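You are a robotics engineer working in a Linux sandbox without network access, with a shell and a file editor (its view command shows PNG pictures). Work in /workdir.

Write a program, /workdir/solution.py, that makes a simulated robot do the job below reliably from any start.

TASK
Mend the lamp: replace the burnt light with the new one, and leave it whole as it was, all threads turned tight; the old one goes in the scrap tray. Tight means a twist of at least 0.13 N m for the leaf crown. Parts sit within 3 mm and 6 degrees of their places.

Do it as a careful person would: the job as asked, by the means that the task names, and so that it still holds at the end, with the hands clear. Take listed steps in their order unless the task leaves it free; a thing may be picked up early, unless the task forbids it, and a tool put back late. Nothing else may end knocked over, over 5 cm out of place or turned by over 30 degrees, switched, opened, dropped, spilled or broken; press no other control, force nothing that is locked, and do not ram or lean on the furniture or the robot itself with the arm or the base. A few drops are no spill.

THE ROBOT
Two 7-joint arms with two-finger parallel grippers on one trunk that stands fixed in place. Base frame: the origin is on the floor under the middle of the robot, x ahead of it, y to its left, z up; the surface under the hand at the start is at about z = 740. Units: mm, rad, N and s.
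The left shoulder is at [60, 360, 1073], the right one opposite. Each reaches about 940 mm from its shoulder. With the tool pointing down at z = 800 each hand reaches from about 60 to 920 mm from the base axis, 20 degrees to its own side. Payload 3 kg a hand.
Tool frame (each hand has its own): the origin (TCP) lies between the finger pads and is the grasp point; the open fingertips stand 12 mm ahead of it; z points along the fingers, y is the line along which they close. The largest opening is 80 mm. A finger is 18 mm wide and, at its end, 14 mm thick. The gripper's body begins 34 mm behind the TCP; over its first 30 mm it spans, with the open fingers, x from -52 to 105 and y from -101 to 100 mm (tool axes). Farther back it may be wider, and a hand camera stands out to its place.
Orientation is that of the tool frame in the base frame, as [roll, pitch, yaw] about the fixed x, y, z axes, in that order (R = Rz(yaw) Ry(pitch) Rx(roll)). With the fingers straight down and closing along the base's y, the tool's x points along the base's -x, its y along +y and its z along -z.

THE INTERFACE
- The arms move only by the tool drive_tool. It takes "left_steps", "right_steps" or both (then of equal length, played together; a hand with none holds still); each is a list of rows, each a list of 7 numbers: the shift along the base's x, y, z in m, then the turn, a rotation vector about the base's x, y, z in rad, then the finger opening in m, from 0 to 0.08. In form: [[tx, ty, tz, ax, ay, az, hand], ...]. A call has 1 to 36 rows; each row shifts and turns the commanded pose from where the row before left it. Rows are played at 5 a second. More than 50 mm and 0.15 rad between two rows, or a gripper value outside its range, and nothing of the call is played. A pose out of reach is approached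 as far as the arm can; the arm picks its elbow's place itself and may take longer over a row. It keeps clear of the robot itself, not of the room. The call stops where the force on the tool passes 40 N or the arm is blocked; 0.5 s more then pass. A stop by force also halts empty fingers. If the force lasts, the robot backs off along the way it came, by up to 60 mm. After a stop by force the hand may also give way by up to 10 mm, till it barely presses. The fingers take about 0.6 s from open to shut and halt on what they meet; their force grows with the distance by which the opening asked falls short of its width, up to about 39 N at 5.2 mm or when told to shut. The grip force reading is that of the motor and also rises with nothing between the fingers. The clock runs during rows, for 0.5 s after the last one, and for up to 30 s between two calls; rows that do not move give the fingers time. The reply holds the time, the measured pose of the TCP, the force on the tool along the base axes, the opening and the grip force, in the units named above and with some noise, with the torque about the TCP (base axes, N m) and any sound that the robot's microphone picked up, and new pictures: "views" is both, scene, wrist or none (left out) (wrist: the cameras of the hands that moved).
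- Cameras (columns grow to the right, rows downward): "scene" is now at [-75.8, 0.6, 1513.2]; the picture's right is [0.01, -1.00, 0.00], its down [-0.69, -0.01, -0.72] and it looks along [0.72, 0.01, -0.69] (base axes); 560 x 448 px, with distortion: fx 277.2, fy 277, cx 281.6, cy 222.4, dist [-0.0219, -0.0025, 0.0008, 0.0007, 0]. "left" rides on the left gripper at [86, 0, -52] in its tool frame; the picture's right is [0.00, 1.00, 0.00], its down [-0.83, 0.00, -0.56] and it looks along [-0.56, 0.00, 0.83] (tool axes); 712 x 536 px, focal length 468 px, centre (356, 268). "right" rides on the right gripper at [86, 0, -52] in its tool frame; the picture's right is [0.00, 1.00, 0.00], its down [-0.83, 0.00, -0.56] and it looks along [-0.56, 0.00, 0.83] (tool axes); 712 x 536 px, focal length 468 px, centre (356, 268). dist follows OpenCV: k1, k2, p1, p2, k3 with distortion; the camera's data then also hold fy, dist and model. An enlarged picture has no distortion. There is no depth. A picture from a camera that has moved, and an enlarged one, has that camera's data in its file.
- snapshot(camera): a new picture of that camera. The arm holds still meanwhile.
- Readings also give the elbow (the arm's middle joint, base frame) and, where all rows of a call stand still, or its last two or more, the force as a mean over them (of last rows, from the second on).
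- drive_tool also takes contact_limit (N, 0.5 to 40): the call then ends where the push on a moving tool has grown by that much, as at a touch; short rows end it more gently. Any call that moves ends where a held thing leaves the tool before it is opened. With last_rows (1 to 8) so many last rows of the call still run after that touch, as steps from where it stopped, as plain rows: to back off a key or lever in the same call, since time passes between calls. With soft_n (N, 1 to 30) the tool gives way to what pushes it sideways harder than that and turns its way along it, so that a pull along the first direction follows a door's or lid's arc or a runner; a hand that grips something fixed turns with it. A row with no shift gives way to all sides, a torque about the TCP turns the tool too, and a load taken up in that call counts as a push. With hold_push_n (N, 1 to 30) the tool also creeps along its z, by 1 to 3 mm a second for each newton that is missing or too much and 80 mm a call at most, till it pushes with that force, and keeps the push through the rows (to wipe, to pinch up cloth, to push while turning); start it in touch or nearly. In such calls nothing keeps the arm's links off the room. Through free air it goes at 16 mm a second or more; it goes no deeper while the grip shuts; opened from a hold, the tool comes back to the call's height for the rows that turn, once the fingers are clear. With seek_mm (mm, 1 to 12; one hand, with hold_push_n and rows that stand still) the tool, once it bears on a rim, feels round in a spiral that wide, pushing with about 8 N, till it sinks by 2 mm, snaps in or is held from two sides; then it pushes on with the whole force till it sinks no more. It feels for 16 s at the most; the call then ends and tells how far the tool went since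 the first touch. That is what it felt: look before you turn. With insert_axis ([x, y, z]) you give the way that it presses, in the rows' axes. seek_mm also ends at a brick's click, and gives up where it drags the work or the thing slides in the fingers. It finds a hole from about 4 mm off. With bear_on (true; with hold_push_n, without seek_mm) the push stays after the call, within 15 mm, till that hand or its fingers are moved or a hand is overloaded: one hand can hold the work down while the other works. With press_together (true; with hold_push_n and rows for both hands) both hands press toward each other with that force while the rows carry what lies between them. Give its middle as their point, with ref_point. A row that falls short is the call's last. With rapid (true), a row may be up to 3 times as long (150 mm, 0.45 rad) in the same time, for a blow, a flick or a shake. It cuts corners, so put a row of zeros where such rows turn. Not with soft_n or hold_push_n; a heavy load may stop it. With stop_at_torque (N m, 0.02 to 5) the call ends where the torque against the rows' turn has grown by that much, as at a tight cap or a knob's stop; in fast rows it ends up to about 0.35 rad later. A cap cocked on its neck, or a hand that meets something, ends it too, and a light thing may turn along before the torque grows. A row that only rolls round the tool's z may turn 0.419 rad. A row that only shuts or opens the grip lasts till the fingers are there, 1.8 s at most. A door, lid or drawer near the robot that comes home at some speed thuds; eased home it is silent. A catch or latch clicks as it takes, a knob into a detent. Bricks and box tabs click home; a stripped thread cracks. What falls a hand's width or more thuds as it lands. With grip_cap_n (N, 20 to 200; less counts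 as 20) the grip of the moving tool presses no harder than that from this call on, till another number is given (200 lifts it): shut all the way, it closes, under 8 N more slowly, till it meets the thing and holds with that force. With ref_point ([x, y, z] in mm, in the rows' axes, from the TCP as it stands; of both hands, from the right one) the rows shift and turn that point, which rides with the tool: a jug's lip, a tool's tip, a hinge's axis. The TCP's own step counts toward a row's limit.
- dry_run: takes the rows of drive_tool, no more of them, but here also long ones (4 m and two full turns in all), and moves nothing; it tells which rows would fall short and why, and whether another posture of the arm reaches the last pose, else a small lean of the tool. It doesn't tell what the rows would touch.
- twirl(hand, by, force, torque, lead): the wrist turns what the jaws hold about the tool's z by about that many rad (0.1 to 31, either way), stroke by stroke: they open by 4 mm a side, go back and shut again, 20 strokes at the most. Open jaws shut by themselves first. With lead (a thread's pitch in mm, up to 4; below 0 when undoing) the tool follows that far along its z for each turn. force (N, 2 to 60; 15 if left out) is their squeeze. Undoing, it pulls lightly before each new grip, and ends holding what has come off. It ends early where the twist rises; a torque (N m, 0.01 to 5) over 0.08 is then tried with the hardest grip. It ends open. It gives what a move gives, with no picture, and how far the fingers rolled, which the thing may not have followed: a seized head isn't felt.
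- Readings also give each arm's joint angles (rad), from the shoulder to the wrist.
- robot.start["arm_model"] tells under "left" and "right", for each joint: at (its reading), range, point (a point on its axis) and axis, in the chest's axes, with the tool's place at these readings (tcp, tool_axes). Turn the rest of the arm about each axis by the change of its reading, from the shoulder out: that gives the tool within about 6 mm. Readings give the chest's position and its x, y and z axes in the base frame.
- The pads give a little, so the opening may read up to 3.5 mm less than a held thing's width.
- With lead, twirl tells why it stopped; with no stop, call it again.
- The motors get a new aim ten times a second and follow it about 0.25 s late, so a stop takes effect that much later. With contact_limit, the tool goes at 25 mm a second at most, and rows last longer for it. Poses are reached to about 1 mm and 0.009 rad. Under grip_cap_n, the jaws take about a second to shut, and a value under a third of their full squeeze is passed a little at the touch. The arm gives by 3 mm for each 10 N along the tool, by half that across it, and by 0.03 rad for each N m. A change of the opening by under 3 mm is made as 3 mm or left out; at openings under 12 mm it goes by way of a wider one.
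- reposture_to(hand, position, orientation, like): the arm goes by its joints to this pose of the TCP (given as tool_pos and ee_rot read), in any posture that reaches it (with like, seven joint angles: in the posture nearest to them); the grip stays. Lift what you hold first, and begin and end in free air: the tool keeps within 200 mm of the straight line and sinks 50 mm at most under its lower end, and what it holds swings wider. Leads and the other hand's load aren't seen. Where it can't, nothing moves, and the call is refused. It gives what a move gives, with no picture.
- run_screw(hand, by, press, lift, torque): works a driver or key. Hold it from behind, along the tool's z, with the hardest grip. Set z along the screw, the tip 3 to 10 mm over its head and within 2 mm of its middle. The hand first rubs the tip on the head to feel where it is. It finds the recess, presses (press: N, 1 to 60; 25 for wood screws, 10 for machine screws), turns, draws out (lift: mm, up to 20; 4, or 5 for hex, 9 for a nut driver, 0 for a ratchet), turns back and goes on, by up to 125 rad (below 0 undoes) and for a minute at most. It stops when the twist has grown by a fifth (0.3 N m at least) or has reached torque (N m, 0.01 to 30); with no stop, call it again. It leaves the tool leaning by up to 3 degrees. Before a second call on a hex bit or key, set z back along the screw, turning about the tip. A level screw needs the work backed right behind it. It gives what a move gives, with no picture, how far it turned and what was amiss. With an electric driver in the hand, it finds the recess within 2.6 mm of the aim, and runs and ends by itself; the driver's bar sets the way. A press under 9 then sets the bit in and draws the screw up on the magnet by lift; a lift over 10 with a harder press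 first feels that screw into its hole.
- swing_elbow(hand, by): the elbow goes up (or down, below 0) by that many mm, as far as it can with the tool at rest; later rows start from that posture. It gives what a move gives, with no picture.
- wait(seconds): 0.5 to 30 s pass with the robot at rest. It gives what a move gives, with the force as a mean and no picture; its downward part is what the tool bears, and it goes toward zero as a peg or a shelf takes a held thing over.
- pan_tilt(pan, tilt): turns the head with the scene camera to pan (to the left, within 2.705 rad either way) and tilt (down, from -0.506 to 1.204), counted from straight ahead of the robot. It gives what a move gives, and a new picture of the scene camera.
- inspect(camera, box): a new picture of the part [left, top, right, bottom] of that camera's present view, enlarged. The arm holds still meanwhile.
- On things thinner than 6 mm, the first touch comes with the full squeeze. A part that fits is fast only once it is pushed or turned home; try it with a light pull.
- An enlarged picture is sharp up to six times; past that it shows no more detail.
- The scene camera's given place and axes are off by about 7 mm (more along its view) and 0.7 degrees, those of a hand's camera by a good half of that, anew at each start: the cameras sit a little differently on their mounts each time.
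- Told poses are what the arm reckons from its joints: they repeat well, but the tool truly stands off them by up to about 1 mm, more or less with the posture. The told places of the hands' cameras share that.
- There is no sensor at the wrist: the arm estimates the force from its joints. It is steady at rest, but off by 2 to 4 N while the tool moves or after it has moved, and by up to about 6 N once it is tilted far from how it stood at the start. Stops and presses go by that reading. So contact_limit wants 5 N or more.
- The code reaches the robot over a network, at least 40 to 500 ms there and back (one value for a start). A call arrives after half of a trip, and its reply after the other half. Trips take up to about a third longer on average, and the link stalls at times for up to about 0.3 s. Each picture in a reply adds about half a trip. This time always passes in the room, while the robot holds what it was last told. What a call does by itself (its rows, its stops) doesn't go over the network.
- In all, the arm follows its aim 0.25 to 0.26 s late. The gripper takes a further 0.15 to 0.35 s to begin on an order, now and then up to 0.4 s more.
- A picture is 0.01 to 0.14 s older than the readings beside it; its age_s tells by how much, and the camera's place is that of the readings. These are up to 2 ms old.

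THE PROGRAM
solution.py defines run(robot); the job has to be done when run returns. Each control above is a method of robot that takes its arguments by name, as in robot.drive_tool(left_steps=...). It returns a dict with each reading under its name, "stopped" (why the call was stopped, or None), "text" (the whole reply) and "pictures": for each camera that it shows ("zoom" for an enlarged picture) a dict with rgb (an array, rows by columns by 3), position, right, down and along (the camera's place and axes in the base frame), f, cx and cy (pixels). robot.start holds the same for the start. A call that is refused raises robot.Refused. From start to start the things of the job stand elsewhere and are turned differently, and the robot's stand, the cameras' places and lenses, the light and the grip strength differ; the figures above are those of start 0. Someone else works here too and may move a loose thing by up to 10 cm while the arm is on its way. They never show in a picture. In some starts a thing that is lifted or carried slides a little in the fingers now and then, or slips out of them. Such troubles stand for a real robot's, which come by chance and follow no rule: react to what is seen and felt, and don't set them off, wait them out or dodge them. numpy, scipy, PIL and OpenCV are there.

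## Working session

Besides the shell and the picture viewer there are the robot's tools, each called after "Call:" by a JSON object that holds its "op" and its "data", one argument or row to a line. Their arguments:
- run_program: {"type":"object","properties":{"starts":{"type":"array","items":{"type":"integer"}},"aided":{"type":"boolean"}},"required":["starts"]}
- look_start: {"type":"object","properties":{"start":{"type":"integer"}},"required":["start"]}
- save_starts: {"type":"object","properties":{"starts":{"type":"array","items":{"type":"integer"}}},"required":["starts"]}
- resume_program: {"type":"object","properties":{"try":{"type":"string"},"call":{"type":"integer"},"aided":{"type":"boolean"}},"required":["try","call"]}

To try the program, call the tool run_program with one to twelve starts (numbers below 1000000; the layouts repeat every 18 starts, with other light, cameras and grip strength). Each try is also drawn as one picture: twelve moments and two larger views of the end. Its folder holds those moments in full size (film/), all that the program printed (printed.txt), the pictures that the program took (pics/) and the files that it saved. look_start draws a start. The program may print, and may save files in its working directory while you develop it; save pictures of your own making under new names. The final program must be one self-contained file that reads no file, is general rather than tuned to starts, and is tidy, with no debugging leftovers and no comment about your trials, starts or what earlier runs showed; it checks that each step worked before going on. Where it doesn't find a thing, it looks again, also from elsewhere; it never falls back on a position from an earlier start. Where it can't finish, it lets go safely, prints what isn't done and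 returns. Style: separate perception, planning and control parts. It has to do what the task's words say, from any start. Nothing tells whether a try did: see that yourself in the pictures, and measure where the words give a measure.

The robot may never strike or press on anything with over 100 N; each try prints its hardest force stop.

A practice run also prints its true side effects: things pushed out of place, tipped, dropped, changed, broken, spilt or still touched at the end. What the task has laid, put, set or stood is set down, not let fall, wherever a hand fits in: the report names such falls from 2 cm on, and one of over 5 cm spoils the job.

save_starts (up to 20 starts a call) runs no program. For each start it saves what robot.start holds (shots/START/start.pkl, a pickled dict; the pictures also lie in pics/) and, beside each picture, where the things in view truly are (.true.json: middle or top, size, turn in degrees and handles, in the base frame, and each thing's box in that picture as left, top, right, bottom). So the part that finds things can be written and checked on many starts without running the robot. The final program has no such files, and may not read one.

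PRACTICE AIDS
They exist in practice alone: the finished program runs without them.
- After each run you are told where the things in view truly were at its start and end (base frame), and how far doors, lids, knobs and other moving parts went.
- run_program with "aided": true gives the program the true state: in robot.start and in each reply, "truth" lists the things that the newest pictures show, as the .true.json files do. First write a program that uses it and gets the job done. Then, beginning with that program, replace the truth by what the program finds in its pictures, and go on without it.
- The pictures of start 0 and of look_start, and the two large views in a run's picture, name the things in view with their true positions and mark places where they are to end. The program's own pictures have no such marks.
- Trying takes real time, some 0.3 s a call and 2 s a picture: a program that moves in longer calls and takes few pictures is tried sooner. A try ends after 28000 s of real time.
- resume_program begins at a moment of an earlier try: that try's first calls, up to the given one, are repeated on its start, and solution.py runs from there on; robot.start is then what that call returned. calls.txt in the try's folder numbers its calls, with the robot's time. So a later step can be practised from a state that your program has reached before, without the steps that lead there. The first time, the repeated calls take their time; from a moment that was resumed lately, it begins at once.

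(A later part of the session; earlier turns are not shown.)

```bash
cd /workdir && cat src/p0_head.py src/p1_things.py src/p2_view.py src/p3_fit.py
```

```text
"""Mend the pineapple lamp: take it apart, swap the ring light, rebuild it and tighten the crown.

The file has four parts: what is known of the things, perception (pictures to poses), planning
(poses to hand postures and paths) and control (the robot calls and the job itself).
Lengths are in mm, angles in rad, forces in N, all in the base frame unless said otherwise.
"""
import copy
import itertools
from contextlib import suppress
from dataclasses import dataclass, field
from functools import cached_property, lru_cache, partial

import cv2
import numpy as np
from scipy.optimize import least_squares
from scipy.spatial.transform import Rotation

UP = np.array([0.0, 0.0, 1.0])
TABLE_Z = 740.0
FOOT_TOP = 768.0
ROD_TOP = 859.0


def unit(vectors):
    return vectors / np.maximum(np.linalg.norm(vectors, axis=-1, keepdims=True), 1e-9)


def turn_by(vector):
    return Rotation.from_rotvec(vector).as_matrix()


def heading(angle):
    return np.stack([np.cos(angle), np.sin(angle), np.zeros_like(angle)], -1)


def wrapped(angle):
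    return (angle + np.pi) % (2 * np.pi) - np.pi


def swing(start, end):
    """The least turn that takes one direction to another, as a rotation vector."""
    cross = np.cross(start, end)
    return unit(cross) * np.arctan2(np.linalg.norm(cross), start @ end)


@dataclass(frozen=True, eq=False)
class Pose:
    """A frame in the room. A thing's frame lies in the middle of its underside, with z toward its top."""
    place: np.ndarray
    turn: np.ndarray = field(default_factory=lambda: np.eye(3))

    @property
    def axis(self):
        return self.turn[:, 2]

    @property
    def tilt(self):
        return np.arccos(np.clip(self.axis[2], -1, 1))

    def at(self, height):
        return self.place + height * self.axis

    def outward(self, points):
        return points @ self.turn.T + self.place

    def inward(self, points):
        return (points - self.place) @ self.turn

    def __matmul__(self, inner):
        return Pose(self.outward(inner.place), self.turn @ inner.turn)

    def inverse(self):
        return Pose(self.inward(np.zeros(3)), self.turn.T)

    def shifted(self, shift):
        return Pose(self.place + shift, self.turn)

    def turned(self, vector, pivot):
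        turn = turn_by(vector)
        return Pose(pivot + turn @ (self.place - pivot), turn @ self.turn)


def standing(xy, z, yaw=0.0):
    return Pose(np.array([xy[0], xy[1], z], float), turn_by(yaw * UP))


# ======================================================================================
# The things
# ======================================================================================

@dataclass(frozen=True, eq=False)
class Round:
    """A turned shape. Its corners are (height, radius) pairs."""
    name: str
    outline: tuple      # corners of the outer wall, from the bottom up
    bore: tuple         # corners of the inner wall
    rims: tuple         # the circles that show as edges in a picture
    smooth: tuple       # the (low, high) stretch of the outer wall whose sides show as clean edges
    tint: tuple = ()    # its colours, as ranges of red / green, blue / green and green
    seat: float = FOOT_TOP      # the height of its underside in the whole lamp

    @property
    def height(self):
        return self.outline[-1][0]

    @property
    def radius(self):
        return max(radius for _, radius in self.outline)

    def radius_at(self, height):
        return np.interp(height, *zip(*self.outline))

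    @cached_property
    def skin(self):
        """Points all over its outer wall."""
        heights = np.linspace(0, self.height, int(self.height / 9) + 2)
        ring = heading(np.linspace(0, 2 * np.pi, int(self.radius) + 2, endpoint=False))
        return (self.radius_at(heights)[:, None, None] * ring + heights[:, None, None] * UP).reshape(-1, 3)

    def hides(self, points, eye, slack=0.2):
        """Which points its material hides from an eye (all in its own frame)."""
        toward, span = unit(eye - points), np.hypot(self.height / 2, self.radius)
        nearest = ((self.height / 2 * UP - points) * toward).sum(-1)
        sight = points + np.maximum(nearest + np.arange(-span, span, 0.8)[:, None], 0.4)[..., None] * toward
        radius, height = np.hypot(sight[..., 0], sight[..., 1]), sight[..., 2]
        return ((height > slack) & (height < self.height - slack) & (radius < self.radius_at(height) - slack)
                & (radius > np.interp(height, *zip(*self.bore)) + slack)).any(0)

    def edges(self, eye):
        """Points on the edges that an eye sees, and the edges' directions (all in its own frame)."""
        points, directions = [], []
        for height, radius in self.rims:
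            angles = np.linspace(0, 2 * np.pi, int(18 + 2.5 * radius), endpoint=False)
            points.append(radius * heading(angles) + height * UP)
            directions.append(heading(angles + np.pi / 2))
        for side in (-1, 1):
            heights = np.arange(self.smooth[0] + 1.0, self.smooth[1], 1.6)
            radii = self.radius_at(heights)
            slopes = self.radius_at(heights + 0.5) - self.radius_at(heights - 0.5)
            cosines = (radii + slopes * (eye[2] - heights)) / max(np.hypot(*eye[:2]), 1e-6)
            outward = heading(np.arctan2(eye[1], eye[0]) + side * np.arccos(np.clip(cosines, -1, 1)))
            grazed = np.abs(cosines) < 0.9
            points.append((radii[:, None] * outward + heights[:, None] * UP)[grazed])
            directions.append((slopes[:, None] * outward + UP)[grazed])
        points, directions = np.concatenate(points), np.concatenate(directions)
        apparent = np.linalg.norm(np.cross(unit(directions), unit(eye - points)), axis=1)
        seen = np.diff(np.floor(np.cumsum(apparent)), prepend=0) > 0      # evenly spaced as the eye sees them
        seen[seen] = ~self.hides(points[seen], eye)
        return points[seen], directions[seen]


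@dataclass(frozen=True, eq=False)
class Block:
    """A box, known in pictures by the outline of its top."""
    name: str
    half: tuple
    height: float
    corner: float
    tint: tuple

    @cached_property
    def skin(self):
        """Its corners."""
        return np.array(list(itertools.product((-1, 1), (-1, 1), (0, 1)))) * (*self.half, self.height)

    def covers(self, points, margin=0.0):
        """Which points (in its own frame) lie over or under it."""
        return (np.abs(points[..., :2]) <= np.add(self.half, margin)).all(-1)

    def edges(self, eye=None):
        points, directions = [], []
        for along, side in itertools.product((0, 1), (-1, 1)):
            direction, outward = np.eye(3)[along], side * np.eye(3)[1 - along]
            steps = np.linspace(-1, 1, 24)[:, None] * (self.half[along] - self.corner)
            points.append(steps * direction + self.half[1 - along] * outward + self.height * UP)
            directions.append(np.tile(direction, (24, 1)))
        return np.concatenate(points), np.concatenate(directions)


MAT_TINT = ((0.66, 0.97), (1.1, 1.5), (20, 220))
WHITE = ((0.83, 1.08), (0.89, 1.12), (85, 400))
LIGHT = dict(outline=((0, 14), (14, 14), (15, 13)), bore=((0, 3.6), (15, 3.6)),
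             rims=((14, 14), (15, 13), (15, 3.6), (0, 14), (0, 3.7)), smooth=(0, 14))
NEW_LIGHT = Round("new light", **LIGHT, tint=WHITE)
BURNT_LIGHT = Round("burnt light", **LIGHT, tint=((1.12, 1.65), (0.35, 0.88), (25, 170)))
DIFFUSER = Round("frosted diffuser", outline=((0, 17.3), (58.5, 17.3), (61, 15.5)),
                 bore=((0, 15), (58, 15), (58.1, 3.7), (61, 3.7)),
                 rims=((58.5, 17.3), (61, 15.5), (61, 3.7), (0, 17.3), (0, 15)), smooth=(0, 58),
                 tint=WHITE)
SHADE = Round("citrine shade",
              outline=((0, 21.7), (8, 25.8), (16, 27.3), (32, 28.6), (40, 28.6), (56, 27.1), (64, 25.4), (72, 21.7)),
              bore=((0, 19.4), (72, 19.4)), rims=((72, 21.7), (72, 19.4), (0, 21.7), (0, 19.4)), smooth=(0, 0),
              tint=((0.98, 2.0), (0.0, 0.66), (18, 400)))
COLLAR = Round("brass collar", outline=((0, 16), (2, 17.5), (4.9, 17.5), (5, 21.3), (13, 21.3), (14, 20.6)),
               bore=((0, 4.8), (1.5, 3.6), (14, 3.6)), rims=((14, 20.6), (14, 3.6), (5, 21.3), (4.9, 17.5), (0, 16), (0, 4.8)),
               smooth=(5, 13), tint=((0.85, 1.7), (0.15, 1.06), (20, 400)), seat=835.0)
CROWN = Round("leaf crown", outline=((0, 12.9), (13.6, 12.9), (14, 10.5), (32, 11.5), (45, 2)),
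              bore=((0, 3), (12, 3), (12.1, -1), (45, -1)), rims=((0, 12.9), (13.6, 12.9), (0, 3.5)), smooth=(0, 13),
              tint=((0.0, 0.68), (0.0, 0.92), (14, 200)), seat=849.0)
ROD = Round("rod", outline=((0, 3), (90, 3), (91, 2.1)), bore=((0, -1), (91, -1)), rims=((91, 2.1),), smooth=(0, 0))
FOOT = Block("lamp foot", half=(50, 50), height=26.0, corner=5, tint=((0.85, 1.12), (0.6, 1.06), (90, 400)))
TRAY = Block("scrap tray", half=(55, 45), height=22.0, corner=12, tint=((1.6, 6.0), (0.75, 1.35), (10, 160)))
CLEAT = Block("cleat", half=(7, 43), height=14.0, corner=0, tint=())
CLEAT_PLACES = [standing(58 * heading(way), 0, way) for way in np.arange(4) * np.pi / 2]      # in the foot's frame
STACK = (DIFFUSER, SHADE, COLLAR, CROWN)        # what goes on the rod after the light, in that order
TRAY_FLOOR = 744.0
LED_RING = 8.8
THREAD_PITCH = 1.0
THREAD_LENGTH = 4.0


# ======================================================================================
# Perception
# ======================================================================================

FINGERS_ROW = 380       # the hand's own fingers show below this row of its camera's picture
FINGERTIPS = np.array([[8.0, -45.0, 10.4], [8.0, 45.0, 10.4]])      # on their edges, in the open hand's frame


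def sample(image, pixels):
    """The image's values at a table of pixels."""
    if not pixels.size:
        return np.zeros(pixels.shape[:2] + image.shape[2:])
    return cv2.remap(image, np.nan_to_num(pixels).astype(np.float32), None, cv2.INTER_LINEAR,
                     borderMode=cv2.BORDER_REPLICATE)


class View:
    """A picture with its camera: where points of the room fall in it, and the other way round."""

    def __init__(self, picture, mount=np.zeros(6), balance=np.ones(3)):
        self.rgb, self.balance = picture["rgb"], balance
        self.told = Pose(np.array(picture["position"], float),
                         np.array([picture["right"], picture["down"], picture["along"]], float).T)
        self.position = self.told.outward(mount[:3])
        self.axes = turn_by(mount[3:]) @ self.told.turn.T
        self.focal = np.array([picture["f"], picture.get("fy", picture["f"])], float)
        self.centre = np.array([picture["cx"], picture["cy"]], float) - 0.5
        self.radial = np.asarray(picture.get("dist", (0, 0)), float)[:2]
        self.size = np.array(self.rgb.shape[1::-1])
        self.known = {}         # round things, with their poses, that may hide others
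        self.rough = False      # whether it shows no more than a silhouette

    def depth(self, points):
        return (points - self.position) @ self.axes[2]

    def project(self, points):
        local = (points - self.position) @ self.axes.T
        flat = local[..., :2] / np.maximum(local[..., 2:], 1.0)
        if self.radial.any():
            square = np.minimum((flat ** 2).sum(-1, keepdims=True), 3.0)
            flat = flat * (1 + self.radial[0] * square + self.radial[1] * square ** 2)
        return flat * self.focal + self.centre

    def rays(self, pixels):
        flat = bent = (np.asarray(pixels, float) - self.centre) / self.focal
        for _ in range(4 * bool(self.radial.any())):
            square = (flat ** 2).sum(-1, keepdims=True)
            flat = bent / (1 + self.radial[0] * square + self.radial[1] * square ** 2)
        return np.concatenate([flat, np.ones_like(flat[..., :1])], -1) @ self.axes

    def on_level(self, pixels, z):
        rays = self.rays(pixels)
        return self.position + rays * ((z - self.position[2]) / np.minimum(rays[..., 2], -1e-3))[..., None]

    def inside(self, pixels, margin=0):
        return ((pixels >= margin) & (pixels <= self.size - 1 - margin)).all(-1)

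    def colours(self, pixels):
        """The white-balanced colours at the pixels."""
        return sample(self.rgb, pixels) * self.balance.astype(np.float32)

    def shows(self, points, tint):
        """Which points of a table of points are seen in that tint."""
        pixels = self.project(points)
        return self.inside(pixels) & has_tint(self.colours(pixels), tint)

    def with_picture(self, rgb, rough=False):
        view = copy.copy(self)
        view.rgb, view.size, view.rough = rgb, np.array(rgb.shape[1::-1]), rough
        view.__dict__.pop("grain", None)
        return view

    def knowing(self, known):
        view = copy.copy(self)
        view.known = known
        return view

    def above_fingers(self):
        return self.with_picture(self.rgb[:FINGERS_ROW])

    def silhouette(self, shape, others=(), smoothing=3):
        """The same view, showing only a soft mask of what has the shape's tint and is none of the others."""
        mask = has_tint(cv2.blur(self.rgb, (3, 3)) * self.balance, shape.tint).astype(np.uint8)
        for patch in itertools.starmap(self.patch, others):
            if mask[patch].sum() > 0.1 * patch.sum():
                mask[patch] = 0
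        mask = cv2.medianBlur(cv2.morphologyEx(mask, cv2.MORPH_OPEN, np.ones((3, 3))), smoothing)
        cv2.drawContours(mask, cv2.findContours(mask, cv2.RETR_EXTERNAL, cv2.CHAIN_APPROX_SIMPLE)[0], -1, 1, cv2.FILLED)
        return self.with_picture(np.dstack([cv2.GaussianBlur(100 * mask.astype(np.float32), (0, 0), 2.0)] * 3), rough=True)

    def overlook(self, shape, pose):
        """Count the outline of a known thing as no edge."""
        outline = cv2.morphologyEx(self.patch(shape, pose).astype(np.uint8), cv2.MORPH_GRADIENT, np.ones((9, 9)))
        self.grain[outline > 0] = 0

    def patch(self, shape, pose):
        """The mask of the pixels that a thing covers."""
        points, mask = pose.outward(shape.skin), np.zeros(self.rgb.shape[:2], np.uint8)
        if self.depth(points).min() > 20:
            cv2.fillConvexPoly(mask, cv2.convexHull(self.project(points).round().astype(np.int32)), 1)
        return mask > 0

    @cached_property
    def grain(self):
        """For each pixel, the way that an edge runs there (as a doubled angle), from 0 to 1 long."""
        smooth = cv2.GaussianBlur(self.rgb.astype(np.float32), (0, 0), 1.0)
        across, down = (cv2.Sobel(smooth, cv2.CV_32F, k, 1 - k, scale=0.125) for k in (1, 0))
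        sums = np.dstack([(across ** 2 - down ** 2).sum(2), 2 * (across * down).sum(2), (across ** 2 + down ** 2).sum(2)])
        sums = cv2.GaussianBlur(sums, (0, 0), 0.8)
        return sums[..., :2] / (sums[..., 2:] + 25.0)


def level_grid(low, high, step, z):
    xs, ys = (np.arange(a, b, step) for a, b in zip(low, high))
    return np.stack([*np.meshgrid(xs, ys, indexing="ij"), np.full((len(xs), len(ys)), z)], -1)


def has_tint(colours, tint):
    red, green, blue = np.moveaxis(colours + 4.0, -1, 0)
    return np.all([(low <= value) & (value <= high) for value, (low, high) in zip((red / green, blue / green, green), tint)], 0)


def white_balance(pictures):
    """The gains that give the mat, which fills most of the table, its usual colour."""
    grid, colours = level_grid((450, -250), (850, 450), 8, TABLE_Z), []
    for view in map(View, pictures):
        pixels = view.project(grid)
        colours.append(view.colours(pixels)[view.inside(pixels)])
    return np.array([80, 98, 120]) / np.median(np.concatenate(colours), 0)


def mat_texture(view, grid):
    """The mat's mottling laid flat on the grid, and where it is seen."""
    pixels = view.project(grid)
    colours = cv2.GaussianBlur(view.colours(pixels), (0, 0), 1.0)
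    seen = (view.inside(pixels, 3) & has_tint(colours, MAT_TINT)).astype(np.uint8)
    seen = cv2.erode(cv2.morphologyEx(seen, cv2.MORPH_CLOSE, np.ones((5, 5))), np.ones((9, 9)))
    light = np.log(colours.sum(-1) + 10)
    return light - cv2.GaussianBlur(light, (0, 0), 4.0), seen


def match_mat(views, half=18, reach=24):
    """Pixel pairs that show the same spot of the mat: (first view, second view, pixels, pixels)."""
    middles = np.array([view.on_level(view.centre, TABLE_Z)[:2] for view in views])
    low = middles.min(0) - 260
    grid = level_grid(low, middles.max(0) + 260, 1.0, TABLE_Z)
    maps = [mat_texture(view, grid) for view in views]
    whole = [cv2.erode(seen, np.ones((2 * half + 1,) * 2)) for _, seen in maps]
    wide, pairs = half + reach, []
    for a, b in itertools.combinations(range(len(views)), 2):
        spots = []
        for i, j in np.argwhere((whole[a] & whole[b])[wide:-wide:28, wide:-wide:28]) * 28 + wide:
            fit = cv2.matchTemplate(maps[b][0][i - wide:i + wide + 1, j - wide:j + wide + 1],
                                    maps[a][0][i - half:i + half + 1, j - half:j + half + 1], cv2.TM_CCOEFF_NORMED)
            u, v = np.unravel_index(fit.argmax(), fit.shape)
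            if fit[u, v] > 0.6 and 0 < min(u, v) and max(u, v) < 2 * reach:
                spots.append([i, j, i + u - reach + peak_offset(*fit[u - 1:u + 2, v]),
                              j + v - reach + peak_offset(*fit[u, v - 1:v + 2])])
        if len(spots) >= 4:
            spots = np.array(spots).reshape(-1, 2, 2) + low
            spots = np.concatenate([spots, np.full((len(spots), 2, 1), TABLE_Z)], -1)
            pairs.append((a, b, views[a].project(spots[:, 0]), views[b].project(spots[:, 1])))
    return pairs


def peak_offset(before, at, after):
    """Where a parabola through three even samples peaks, counted from the middle one."""
    return np.clip(0.5 * (after - before) / np.maximum(2 * at - before - after, 1e-9), -0.5, 0.5)


def fingertip_rows(views, tips):
    """The rows at which the edges of the open fingertips show, near where the last view expects those points."""
    pixels, steps = views[-1].project(tips), np.arange(-25, 25, 0.25)
    colours = np.median([view.colours(pixels[:, None] + steps[:, None] * [0, 1] + [aside, 0])
                         for view in views for aside in range(-8, 9, 2)], 0)
    return pixels[:, 1] + steps[4:-4][np.linalg.norm(colours[:, 8:] - colours[:, :-8], axis=-1).argmax(1)]


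def calibrate_mount(pictures, tool, balance):
    """How a hand camera truly sits on its mount (shift and turn), or None if the pictures don't tell.

    The same spots of the flat mat must come out at the same place from every posture of the hand,
    and the fingertips must show where they are. The tool's pose is that of the last picture.
    """
    pairs, tips = match_mat([View(picture, balance=balance) for picture in pictures]), tool.outward(FINGERTIPS)
    if len({index for pair in pairs for index in pair[:2]}) < 4:
        return None

    def views_for(unknown):
        return [View(picture, unknown[:6]) for picture in pictures]

    def misses(unknown, rows):
        views = views_for(unknown)

        def spot(view, pixels):
            near = view.on_level(pixels, TABLE_Z)[:, :2] - views[1].position[:2]
            return view.on_level(pixels, TABLE_Z + unknown[6] + near @ unknown[7:])[:, :2]

        gaps = [(spot(views[a], first) - spot(views[b], second)).ravel() for a, b, first, second in pairs]
        if rows is not None:
            gaps.append(80 * (views[-1].project(tips)[:, 1] - rows).mean(keepdims=True))
        return np.concatenate(gaps + [unknown * [0.05, 0.05, 0.05, 30, 30, 30, 1.0, 300, 300]])

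    solve = partial(least_squares, misses, loss="soft_l1", f_scale=0.4, x_scale=[1] * 3 + [0.003] * 3 + [1] + [0.003] * 2)
    rough = solve(np.zeros(9), args=(None,)).x      # the mount, then the mat's height and slope
    fit = solve(rough, args=(fingertip_rows(views_for(rough), tips),))
    return fit.x[:6] if np.median(np.abs(fit.fun)) < 0.7 else None


@dataclass
class Fit:
    pose: Pose
    support: float      # grows with the length of edge that the pictures bear out
    agreement: float    # the share of its edges that they bear out


def outline_in(view, shape, pose):
    """Points around a shape's silhouette, and its directions there (in the shape's own frame)."""
    pixels = view.project(pose.outward(shape.skin))
    hull = cv2.convexHull(pixels.astype(np.float32), returnPoints=False)[:, 0]
    hull = np.append(hull, hull[0])
    lengths = np.linalg.norm(np.diff(pixels[hull], axis=0), axis=1) * max(view.depth(pose.place), 1.0) / view.focal[0]
    around = np.append(0, np.cumsum(lengths))
    steps = np.arange(0.5, min(around[-1], 400), 1.6)
    points = np.stack([np.interp(steps, around, values) for values in shape.skin[hull].T], -1)
    return points, unit(np.diff(shape.skin[hull], axis=0))[np.searchsorted(around, steps) - 1]


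def edges_in(view, shape, pose):
    """A shape's edge points in the room, with their pixels and the edge normals there."""
    points, directions = outline_in(view, shape, pose) if view.rough else shape.edges(pose.inward(view.position))
    points, directions = pose.outward(points), directions @ pose.turn.T
    for other, where in view.known.items():
        if other is not shape and np.hypot(*(where.place - pose.place)[:2]) < 120:
            seen = ~other.hides(where.inward(points), where.inward(view.position))
            points, directions = points[seen], directions[seen]
    pixels = view.project(points)
    return points, pixels, unit(view.project(points + 0.1 * directions) - pixels)[:, ::-1] * [1, -1]


def distinct(pixels, normals, spacing):
    """Which edge points don't fall on an earlier stretch of edge, so that no edge of a picture counts twice."""
    across, along = (abs(pixels @ ways.T - (pixels * ways).sum(1)) for ways in (normals, normals[:, ::-1] * [1, -1]))
    return ~np.tril((across < 3) & (along < spacing / 2), -3).any(1)


def edge_match(shape, pose, views, shifts=np.zeros((1, 3))):
    """How the pictures' edges follow the shape's, for each shift: the support and the agreement of a Fit."""
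    total, count = 0.0, 0
    for view in views:
        points, pixels, normals = edges_in(view, shape, pose)
        counted = distinct(pixels, normals, 1.8 * view.focal[0] / np.maximum(view.depth(points), 1.0))
        pixels, normals = view.project(points[counted] + shifts[:, None]), normals[counted]
        wanted = np.stack([normals[:, 0] ** 2 - normals[:, 1] ** 2, 2 * normals[:, 0] * normals[:, 1]], -1)
        seen = view.inside(pixels)
        total, count = total + ((sample(view.grain, pixels) * wanted).sum(2) * seen).sum(1), count + seen.sum(1)
    return total - 0.2 * count, total / np.maximum(count, 25)


def nearest_edges(view, pixels, normals, reach):
    """For each pixel, how far along its normal the picture has an edge, and how clear that is (0 to 1)."""
    steps = np.arange(-reach - 1.5, reach + 1.6, 0.5)
    line = pixels[:, None] + steps[:, None] * normals[:, None]
    along = (normals[:, ::-1] * [1, -1])[:, None]
    colours = sum(view.colours(line + k * along) for k in (-1.5, -0.5, 0.5, 1.5)) / 4
    slope = np.linalg.norm(colours[:, 4:] + colours[:, 3:-1] - colours[:, 1:-3] - colours[:, :-4], axis=-1) / 3
    before, at, after, steps = slope[:, :-2], slope[:, 1:-1], slope[:, 2:], steps[3:-3]
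    clear = (at >= before) * (at >= after) * at ** 2 / (at ** 2 + 36.0)
    best = np.arange(len(at)), (clear * at ** 0.3 * np.exp(-(steps / reach) ** 2)).argmax(1)
    return steps[best[1]] + peak_offset(before[best], at[best], after[best]), clear[best] * view.inside(pixels, 4)


def leeway(shifts, turns=(0, 0, 0), axes=np.eye(3)):
    """How far a fit may move a pose along and about three axes: a row of shift and turn for each."""
    return np.kron(np.eye(2), axes.T) * np.concatenate([shifts, turns])[:, None]


def refine(shape, pose, views, play):
    """The pose near the given one at which the shape's edges lie on those in the pictures."""
    moved = np.zeros(len(play))
    for reach in (6, 4, 3, 2, 2):
        pivot, slopes, misses, weights = pose.at(shape.height / 2), [], [], []
        for view in views:
            points, pixels, normals = edges_in(view, shape, pose)
            miss, clear = nearest_edges(view, pixels, normals, reach)
            motion = play[:, None, :3] + np.cross(play[:, None, 3:], points - pivot)
            slopes.append(((view.project(points + 0.01 * motion) - pixels) * normals).sum(-1).T / 0.01)
            misses.append(miss)
            weights.append(clear)
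        slopes, misses, weights = map(np.concatenate, (slopes, misses, weights))
        step = np.zeros(len(play))
        for scale in (reach, reach / 2, reach / 4, reach / 4):
            trust = weights / (1 + ((misses - slopes @ step) / scale) ** 2)
            step = np.linalg.solve(slopes.T * trust @ slopes + np.eye(len(play)), slopes.T * trust @ misses - moved)
        moved += step
        pose = pose.turned(step @ play[:, 3:], pivot).shifted(step @ play[:, :3])
    return pose


def disc(reach, step, first=np.eye(3)[0], second=np.eye(3)[1]):
    """Shifts that cover a disc in the plane of two directions."""
    ticks = step * np.arange(-(reach // step), reach // step + 1)
    grid = np.stack(np.meshgrid(ticks, ticks), -1).reshape(-1, 2)
    return grid[np.hypot(*grid.T) <= reach] @ np.array([first, second])


def best_fit(shape, guesses, shifts, views, play, tries=2):
    """The best fit that starts from one of the guesses, moved by one of the shifts."""
    scores = np.array([edge_match(shape, guess, views, shifts)[0] for guess in guesses])
    fits = []
    for _ in range(tries):
        guess, shift = np.unravel_index(scores.argmax(), scores.shape)
        scores[guess, np.linalg.norm(shifts - shifts[shift], axis=1) < 4] = -np.inf
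        pose = refine(shape, guesses[guess].shifted(shifts[shift]), views, play)
        fits.append(Fit(pose, *np.ravel(edge_match(shape, pose, views))))
    return max(fits, key=lambda fit: fit.support)
```

```bash
cd /workdir && cat src/p4_find.py; cat src/p6_arm.py
```

```text
def looks_right(part, fit, views):
    """Whether the edges and the colours in the pictures bear a fitted part out."""
    for view in views:
        patch = view.patch(part, fit.pose)
        for other, pose in view.known.items():
            if other is not part and view.depth(pose.at(other.height / 2)) < view.depth(fit.pose.at(part.height / 2)) - 20:
                patch &= ~view.patch(other, pose)
        if patch.sum() < 100 or has_tint(view.rgb[patch] * view.balance, part.tint).mean() < 0.35:
            return False
    return fit.agreement > (0.27 if part in (SHADE, CROWN) else 0.36)


def find_again(part, pose, views, reach=10):
    """The part's pose if it still rests about where and as it was thought to, else None."""
    level = np.sin(pose.tilt) < 0.05
    fit = best_fit(part, [pose], disc(reach, 0.8), views, leeway((5, 5, 0.3 if level else 1), [0.004 if level else 0.1] * 3))
    return fit.pose if looks_right(part, fit, views) else None


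def shows_through(part, pose, view):
    """How much the picture bears out edges of known things that a part in that pose would hide."""
    others = {other: where for other, where in view.known.items() if other is not part}
    bare, covered = (sum(edge_match(other, where, [view.knowing(known)])[0][0] for other, where in others.items())
                     for known in (others, others | {part: pose}))
    return bare - covered


def find_on_rod(part, rod, view):
    """The pose of a part that sits at any height on the rod or hangs askew on its tip, or None."""
    hollow, upright = part in (DIFFUSER, SHADE), standing(rod.place, part.seat)
    rises = np.arange(0, ROD_TOP - part.seat + 1)[:, None, None] * UP
    shifts = disc(4.3 if hollow else 2.2, 0.7) + rises
    fit = best_fit(part, [upright], shifts.reshape(-1, 3), [view], leeway((2, 2, 2), (0.005, 0.005, 0)))
    if fit.agreement < 0.55:
        guesses = [upright.turned(tilt, upright.place) for tilt in disc(0.56, 0.135)]
        shifts = disc(12, 2) + rises[-round(part.height) - 3::2]
        askew = best_fit(part, guesses, shifts.reshape(-1, 3), [view], leeway((3, 3, 3), (0.08, 0.08, 0)), 4)
        fit = askew if askew.agreement > max(fit.agreement + 0.1, 0.55) else fit
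    return fit.pose if looks_right(part, fit, [view]) and fit.support > shows_through(part, fit.pose, view) else None


def light_is_covered(rod, view):
    """Whether the diffuser is seen down on the foot, rather than the light inside it."""
    diffuser, light = (best_fit(part, [rod], disc(2.2, 0.7), [view], leeway((0.5, 0.5, 0.2))) for part in (DIFFUSER, NEW_LIGHT))
    return diffuser.support > max(light.support, 17)


def pose_in_hand(part, pose, tool, view, resting):
    """The pose of a held part, or None if it isn't there.

    One picture tells little of depth, so the plainest story that fits it is taken: a part that still rests has
    at most been pushed sideways, and a lifted one has stayed put, or else has slid down and turned between the pads.
    """
    across = unit(np.cross(tool.turn[:, 1], UP))
    play = partial(leeway, axes=np.stack([across, tool.turn[:, 1], UP], 1))
    views = [view, view.silhouette(part, smoothing=21)] if part is SHADE else [view]
    turned = [pose.turned(angle * tool.turn[:, 1], tool.place) for angle in np.linspace(-0.48, 0.48, 17)]
    put = play((1, 0.3, 0.1), (0.002,) * 3) if resting else play((0.1, 0.3, 0.7), (0.003, 0.006, 0.003))
    stories = [(1.0, [pose], np.zeros((1, 3)), put),
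               (1.5 if resting else 1.15, turned, np.arange(-14, 8, 0.5)[:, None] * UP, play((0.2, 0.5, 3), (0.01, 0.04, 0.01))),
               (1.5 if resting else 1.25, turned, disc(14, 1.0, across, UP), play((3, 1, 3), (0.01, 0.05, 0.01)))]
    fits = [(best_fit(part, guesses, shifts, views, give, min(len(guesses), 4)), doubt) for doubt, guesses, shifts, give in stories]
    fit, _ = max(fits, key=lambda entry: (entry[0].support + 100) / entry[1])
    return fit.pose if looks_right(part, fit, [view]) else None


def upside_down(part, pose):
    return pose.turned(np.pi * pose.turn[:, 0], pose.at(part.height / 2))


def diodes_on_top(pose, views):
    """The pose of the new light, turned over if need be, so that the face with the eight diodes is its top."""
    sides = [(face, view) for face in (pose, upside_down(NEW_LIGHT, pose)) for view in views]
    face, view = max(sides, key=lambda side: side[0].axis @ unit(side[1].position - side[0].place))
    angles = np.linspace(0, 2 * np.pi, 64, endpoint=False)
    blue = view.colours(view.project(face.outward(LED_RING * heading(angles[None]) + NEW_LIGHT.height * UP)))[0, :, 2]
    return face if abs(blue @ np.exp(8j * angles)) > 0.035 * blue.sum() else upside_down(NEW_LIGHT, face)


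def peaks(grid, strength, least, apart, most):
    """The grid's points at which the strength peaks, the strongest first."""
    strength = strength.copy()
    for _ in range(most):
        if strength.max() < least:
            return
        spot = grid[np.unravel_index(strength.argmax(), strength.shape)]
        strength[np.linalg.norm((grid - spot)[..., :2], axis=-1) < apart] = 0
        yield spot


def tipped(part, spot, tilt, ways):
    """The poses of a part that is tipped by that angle, to so many sides, and bears on the floor under its middle."""
    poses = [Pose(spot).turned(tilt * heading(way), spot + part.height / 2 * UP) for way in np.arange(ways) * 2 * np.pi / ways]
    return [pose.shifted((spot[2] - pose.outward(part.skin)[:, 2].min()) * UP) for pose in poses]


def fits_near(part, spot, views):
    """Fits of a part that stands, lies or leans on something near a spot; the plainer the pose, the more it counts."""
    shifts = disc(18, np.clip(min(view.depth(spot) for view in views) / 150, 1.3, 2.5))
    fits = [best_fit(part, tipped(part, spot, tilt, 1), shifts, views, leeway((5, 5, 1)), 1) for tilt in (0, np.pi)]
    fits.append(best_fit(part, tipped(part, spot, np.pi / 2, 32), shifts, views, leeway((5, 5, 2), (0.1, 0.1, 0.2)), 4))
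    fits[-1].support *= 0.93
    if 0.25 < max(fit.agreement for fit in fits) < 0.75:
        guesses = [pose for rise, tilt in itertools.product((0, CLEAT.height), (0.3, 0.65, 1.1, 2.0, 2.5, 2.85))
                   for pose in tipped(part, spot + rise * UP, tilt, round(16 * np.sin(tilt)))]
        fits.append(best_fit(part, guesses, disc(18, 2.0), views, leeway((5, 5, 3), (0.15, 0.15, 0.2)), 5))
        fits[-1].support *= 0.85
    return fits


def find_part(part, views, floor, others, grounds, least):
    """The pose of a part that rests in any way on the floor, with at least that agreement, or None.

    The floor is a 4 mm grid of points, with the likeliest place in its middle.
    Others and grounds list known things with their poses: those that it isn't on, and those that it may be on.
    """
    views = [view.above_fingers() for view in views]
    masks = [view.silhouette(part, others) for view in views]
    for view, (shape, pose) in itertools.product(views + masks, [*others, *grounds]):
        view.overlook(shape, pose)
    middles = floor + min(part.height / 2, part.radius) * UP
    tinted = np.mean([np.where(mask.inside(mask.project(middles)), sample(mask.rgb, mask.project(middles))[..., 0], 0)
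                      for mask in masks], 0)
    strength, firm = cv2.GaussianBlur(tinted, (0, 0), part.radius / 7), np.isfinite(floor[..., 2])
    strength[len(floor) // 2, len(floor) // 2] *= 2
    fits = [fit for spot in peaks(floor, strength * firm, 28, 28, 8 // len(views)) for fit in fits_near(part, spot, views + masks)
            if fit.agreement > least and looks_right(part, fit, views)
            and np.hypot(*(floor[firm] - fit.pose.at(part.height / 2)).T[:2]).min() < 4]
    if not fits:
        return None
    pose = max(fits, key=lambda fit: fit.support).pose
    return diodes_on_top(pose, views) if part is NEW_LIGHT else pose


def spot_lamp(view):
    """Roughly where the whole lamp stands, or None: green over amber over a pale foot, with mat around it."""
    grid = level_grid((350, -500), (1000, 700), 4, 0.0)
    signs = [(CROWN.tint, [(0, 0, z) for z in (856, 866, 876)]),
             (SHADE.tint, [(0, y, z) for y in (-14, 14) for z in (785, 805, 825)]),
             (FOOT.tint, [(x, y, FOOT_TOP) for x in (-35, 0, 35) for y in (-40, 40)]),
             (MAT_TINT, [100 * heading(way) + TABLE_Z * UP for way in np.linspace(1.5, 4.8, 8)])]
    strength = np.prod([np.mean([view.shows(grid + point, tint) for point in points], 0) for tint, points in signs], 0)
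    return next(peaks(grid + TABLE_Z * UP, cv2.GaussianBlur(strength, (0, 0), 1.0), 0.15, 1, 1), None)


def fit_block(block, guesses, reach, views):
    """The pose of the foot or the tray, within reach of one of the guesses, or None."""
    views = [view.above_fingers() for view in views]
    fit = best_fit(block, guesses, disc(reach, 1.5), views, leeway((5, 5, 0.05), (0, 0, 0.05)), tries=3)
    inner = fit.pose.outward(block.edges()[0] * [0.85, 0.85, 1])[None]
    tinted = max(view.shows(inner, block.tint).mean() for view in views)
    return fit.pose if fit.agreement > 0.42 and tinted > 0.3 else None


def find_foot(spot, views):
    return fit_block(FOOT, [standing(spot, TABLE_Z, yaw) for yaw in np.linspace(-0.75, 0.8, 24)], 55, views)


def sight_foot(foot, view):
    """The pose of the foot if it still stands about there, centred under the rod's tip where that shows, else None."""
    foot = fit_block(FOOT, [foot], 6, [view])
    if foot is None:
        return None
    rod = best_fit(ROD, [standing(foot.place, FOOT_TOP)], disc(3, 0.4), [view], leeway((3, 3, 0.05)))
    return foot.shifted((rod.pose.place - foot.place) * [1, 1, 0]) if rod.agreement > 0.55 else foot


def find_tray(view):
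    grid = level_grid((350, -600), (1000, 700), 5, TABLE_Z + TRAY.height / 2)
    for spot in peaks(grid, cv2.GaussianBlur(view.shows(grid, TRAY.tint).astype(float), (0, 0), 6), 0.4, 90, 3):
        pose = fit_block(TRAY, [standing(spot, TABLE_Z, yaw) for yaw in np.linspace(0, np.pi, 40, endpoint=False)], 24, [view])
        if pose is not None:
            return pose
    return None


def bare_mat(view, grid):
    """Where on the grid a view shows the bare mat: the largest stretch of its tint."""
    tinted = view.with_picture(cv2.blur(view.rgb, (3, 3))).shows(grid, MAT_TINT).astype(np.uint8)
    regions = cv2.connectedComponents(cv2.erode(tinted, np.ones((3, 3))), connectivity=4)[1]
    largest = regions == np.bincount(regions.ravel(), minlength=2)[1:].argmax() + 1
    return cv2.dilate(largest.astype(np.uint8), np.ones((3, 3))) > 0


# ======================================================================================
# Control
# ======================================================================================

TOUCH = 6.0             # the growth in force that counts as a touch
HOLD_DOWN = 24.0        # how hard the foot is held down against the pull on the light
HARDEST_PUSH = 31.0     # the most that a push fit is pushed or pulled
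TIGHT_TORQUE = 0.35     # N m; well over what is needed, as the arm feels a twist only roughly


class Setback(Exception):
    """A step didn't work out, but may if it is tried again."""


class NoWay(Setback):
    """A hand can't get to where it is wanted."""


def first(options, complaint):
    for option in options:
        if option is not None:
            return option
    raise Setback(complaint)


class Link:
    """The robot's calls, with the newest readings and all that was heard."""

    def __init__(self, robot):
        self.robot, self.readings, self.heard = robot, dict(robot.start), ""

    def call(self, control, **arguments):
        try:
            reply = getattr(self.robot, control)(**arguments)
        except self.robot.Refused as refusal:
            raise Setback(f"{control} was refused: {refusal}") from refusal
        self.readings.update(reply)
        self.heard += "".join(line for line in reply["text"].splitlines() if line.startswith("heard"))
        return reply

    def last_heard(self, sound):
        """Whether, of the pop and the snap of a light in its seat, this one was heard last."""
        return self.heard.rfind(sound) == max(self.heard.rfind("pop"), self.heard.rfind("snap"), 0)


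class Arm:
    """One arm with its hand and camera: what it was last told, and what it holds."""

    def __init__(self, link, side):
        self.link, self.side, self.reach = link, side, Reach(side)
        self.aim, self.opening = self.tool, 80.0
        self.load = None            # the part that it holds, with its pose in the tool's frame
        self.lost = None            # the part that has slipped out of it, and where
        self.misses = []            # the grips that it has tried since the last one that held
        self.first_picture = link.readings["pictures"][side]
        self.mount = self.balance = None

    def reading(self, name):
        return np.array(self.link.readings[f"{self.side}_{name}"], float)

    @property
    def tool(self):
        return Pose(self.reading("tool_pos"), Rotation.from_euler("xyz", self.reading("ee_rot")).as_matrix())

    @property
    def gap(self):
        return round(float(self.reading("finger_gap")))

    @property
    def lift_force(self):
        return self.reading("wrist_force")[2]

    @property
    def posture(self):
        turn, (forearm_roll, bend, hand_roll) = self.aim.turn, self.reading("joint angles")[4:]
        about = self.reach.radial(self.aim.place) + self.reach.sign * (np.pi + hand_roll + forearm_roll * np.cos(bend))
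        return posture_at(self.aim.place, about + wrapped(np.arctan2(turn[0, 1], -turn[1, 1]) - about),
                          np.arctan2(turn[2, 0], -turn[2, 2]))

    @property
    def twisted(self):
        """Whether the shoulder or the wrist has flipped over, so that a joint will soon be at its end."""
        joints = self.reading("joint angles")
        return abs(joints[2]) > 1.8 or abs(joints[4]) > 2.3 and joints[5] < -0.25

    @property
    def held_pose(self):
        return self.tool @ self.load[1]

    def holds(self, part):
        return self.load is not None and self.load[0] is part

    def rows(self, poses):
        """The robot's rows for some poses; in whole tenths of a millimetre, so that no rounding adds up."""
        return {f"{self.side}_steps": [
            [*((end.place.round(1) - start.place.round(1)) / 1000).tolist(), *Rotation.from_matrix(end.turn @ start.turn.T).as_rotvec().tolist(),
             float(self.opening) / 1000] for start, end in itertools.pairwise([self.aim, *poses])]}

    def can_follow(self, path):
        poses = [tool_pose(posture) for posture in path[::-(len(path) // 36 + 1)][::-1]]
        return "fall short" not in self.link.call("dry_run", **self.rows(poses))["text"]

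    def drive(self, poses, **limits):
        """Play one row for each pose; whether it got through without a touch."""
        for start in range(0, len(poses), 36):
            batch = poses[start:start + 36]
            reply = self.link.call("drive_tool", **self.rows(batch), **limits)
            touched = "as much as was asked" in (reply["stopped"] or "")
            halted = not touched and (reply["stopped"] or "out of reach" in reply["text"])
            self.aim = self.tool if halted else nearest_on_path([self.aim, *batch], self.tool.place) if touched else batch[-1]
            if self.load is not None and (self.gap < 8 or "left the tool" in reply["text"]):
                self.lost, self.load = (self.load[0], self.tool.place), None
                raise Setback(f"the {self.lost[0].name} slipped out of the hand")
            if halted:
                raise Setback(reply["stopped"] or f"the {self.side} arm fell short")
            if touched:
                return False
        return True

    def follow(self, path):
        """Go along a path through free air, and make sure to have arrived."""
        poses = [tool_pose(posture) for posture in path]
        self.drive(poses + poses[-1:])
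        if np.linalg.norm(self.tool.place - self.aim.place) > 2:
            self.aim = self.tool
            self.move(path[-1])
        if np.linalg.norm(self.tool.place - self.aim.place) > 5:
            self.aim = self.tool
            raise Setback(f"the {self.side} hand didn't get where it was sent")

    def move(self, posture, step=15.0, **limits):
        return self.drive([tool_pose(on_way) for on_way in path_through([self.posture, posture], step)], **limits)

    def untwist(self):
        """From free air, go by the joints to the arm's plainest posture."""
        turned = np.clip(self.reach.turned(self.posture), 0.5, 4.2)
        posture = self.reach.neutral(self.posture, turned, 0)
        like = [-self.reach.sign * self.reach.radial(posture), 0, 0, 2.2, 0, 0.95, turned - np.pi]
        reply = self.link.call("reposture_to", hand=self.side, position=posture[:3].tolist(), like=np.array(like).tolist(),
                               orientation=Rotation.from_matrix(tool_pose(posture).turn).as_euler("xyz").tolist())
        self.aim = self.tool if reply["stopped"] else tool_pose(posture)
        self.follow([self.posture])

    def feel(self, z, step=2.0, limit=TOUCH):
        """Go straight up or down to a height; whether something stopped the hand on the way."""
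        while True:
            before = self.tool.place[2]
            if self.move(at_height(self.posture, z), step, contact_limit=limit):
                return abs(self.tool.place[2] - z) > 2.5
            if abs(self.tool.place[2] - before) < 1:
                return True

    def ease(self):
        """Stop pushing up or down."""
        self.move(at_height(self.posture, self.tool.place[2]), 3)

    def strain(self, step, force, until):
        """Push up or down by steps, till the force has grown by that much or the sound is heard; whether it was."""
        start, height = self.lift_force, self.tool.place[2]
        for _ in range(25):
            if self.link.last_heard(until) or abs(self.lift_force - start) > force or abs(self.tool.place[2] - height) > 4:
                break
            self.drive([self.aim.shifted(step * UP)] * 3)
        return self.link.last_heard(until)

    def bear_down(self, force):
        """Press on what the hand touches, and keep pressing."""
        self.drive([self.aim] * 15, hold_push_n=force, bear_on=True, insert_axis=[0, 0, -1])

    def rise_off(self):
        """Come up till the hand is clear of what it pressed on."""
        clear = self.tool.place[2] + 6
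        for _ in range(10):
            if self.tool.place[2] < clear:
                self.drive([self.aim.shifted(6 * UP)] * 2)
        self.aim = Pose(self.tool.place, self.aim.turn)

    def centre(self, posture):
        """Bring the hand over a place more closely than one move does."""
        for _ in range(3):
            miss = (posture[:3] - self.tool.place) * [1, 1, 0]
            if np.linalg.norm(miss) > 0.6:
                self.drive([self.aim.shifted(0.6 * miss)] * 2)

    def set_opening(self, opening):
        if opening != self.opening:
            self.opening = opening
            self.drive([self.aim])

    def screw(self, rod, angle, **limits):
        """Turn about the rod: shut, along the thread; open, on the level."""
        path = screw_path(self.posture, rod, angle, THREAD_PITCH * (self.opening == 0))
        return self.drive([tool_pose(posture) for posture in path], **limits)

    def tug(self):
        """Whether what the hand holds comes up under a light pull."""
        before = at_height(self.posture, self.tool.place[2])
        self.drive([tool_pose(moved(before, 4 * UP))] * 3)
        if self.tool.place[2] > before[2] + 2.2:
            return True
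        self.move(before)
        return False

    def tighten(self):
        """Turn the crown on by one short stroke, ending open; whether the twist rose to the tight one."""
        start = self.posture
        reply = self.link.call("twirl", hand=self.side, by=3.2, force=30, lead=THREAD_PITCH, torque=TIGHT_TORQUE)
        self.aim, self.opening = self.tool, min(self.gap, 80)
        self.move(posture_at((*start[:2], self.aim.place[2]), self.posture[3], 0))
        return "rose to the torque" in reply["text"]

    def picture(self):
        return self.link.call("snapshot", camera=self.side)["pictures"][self.side]
```

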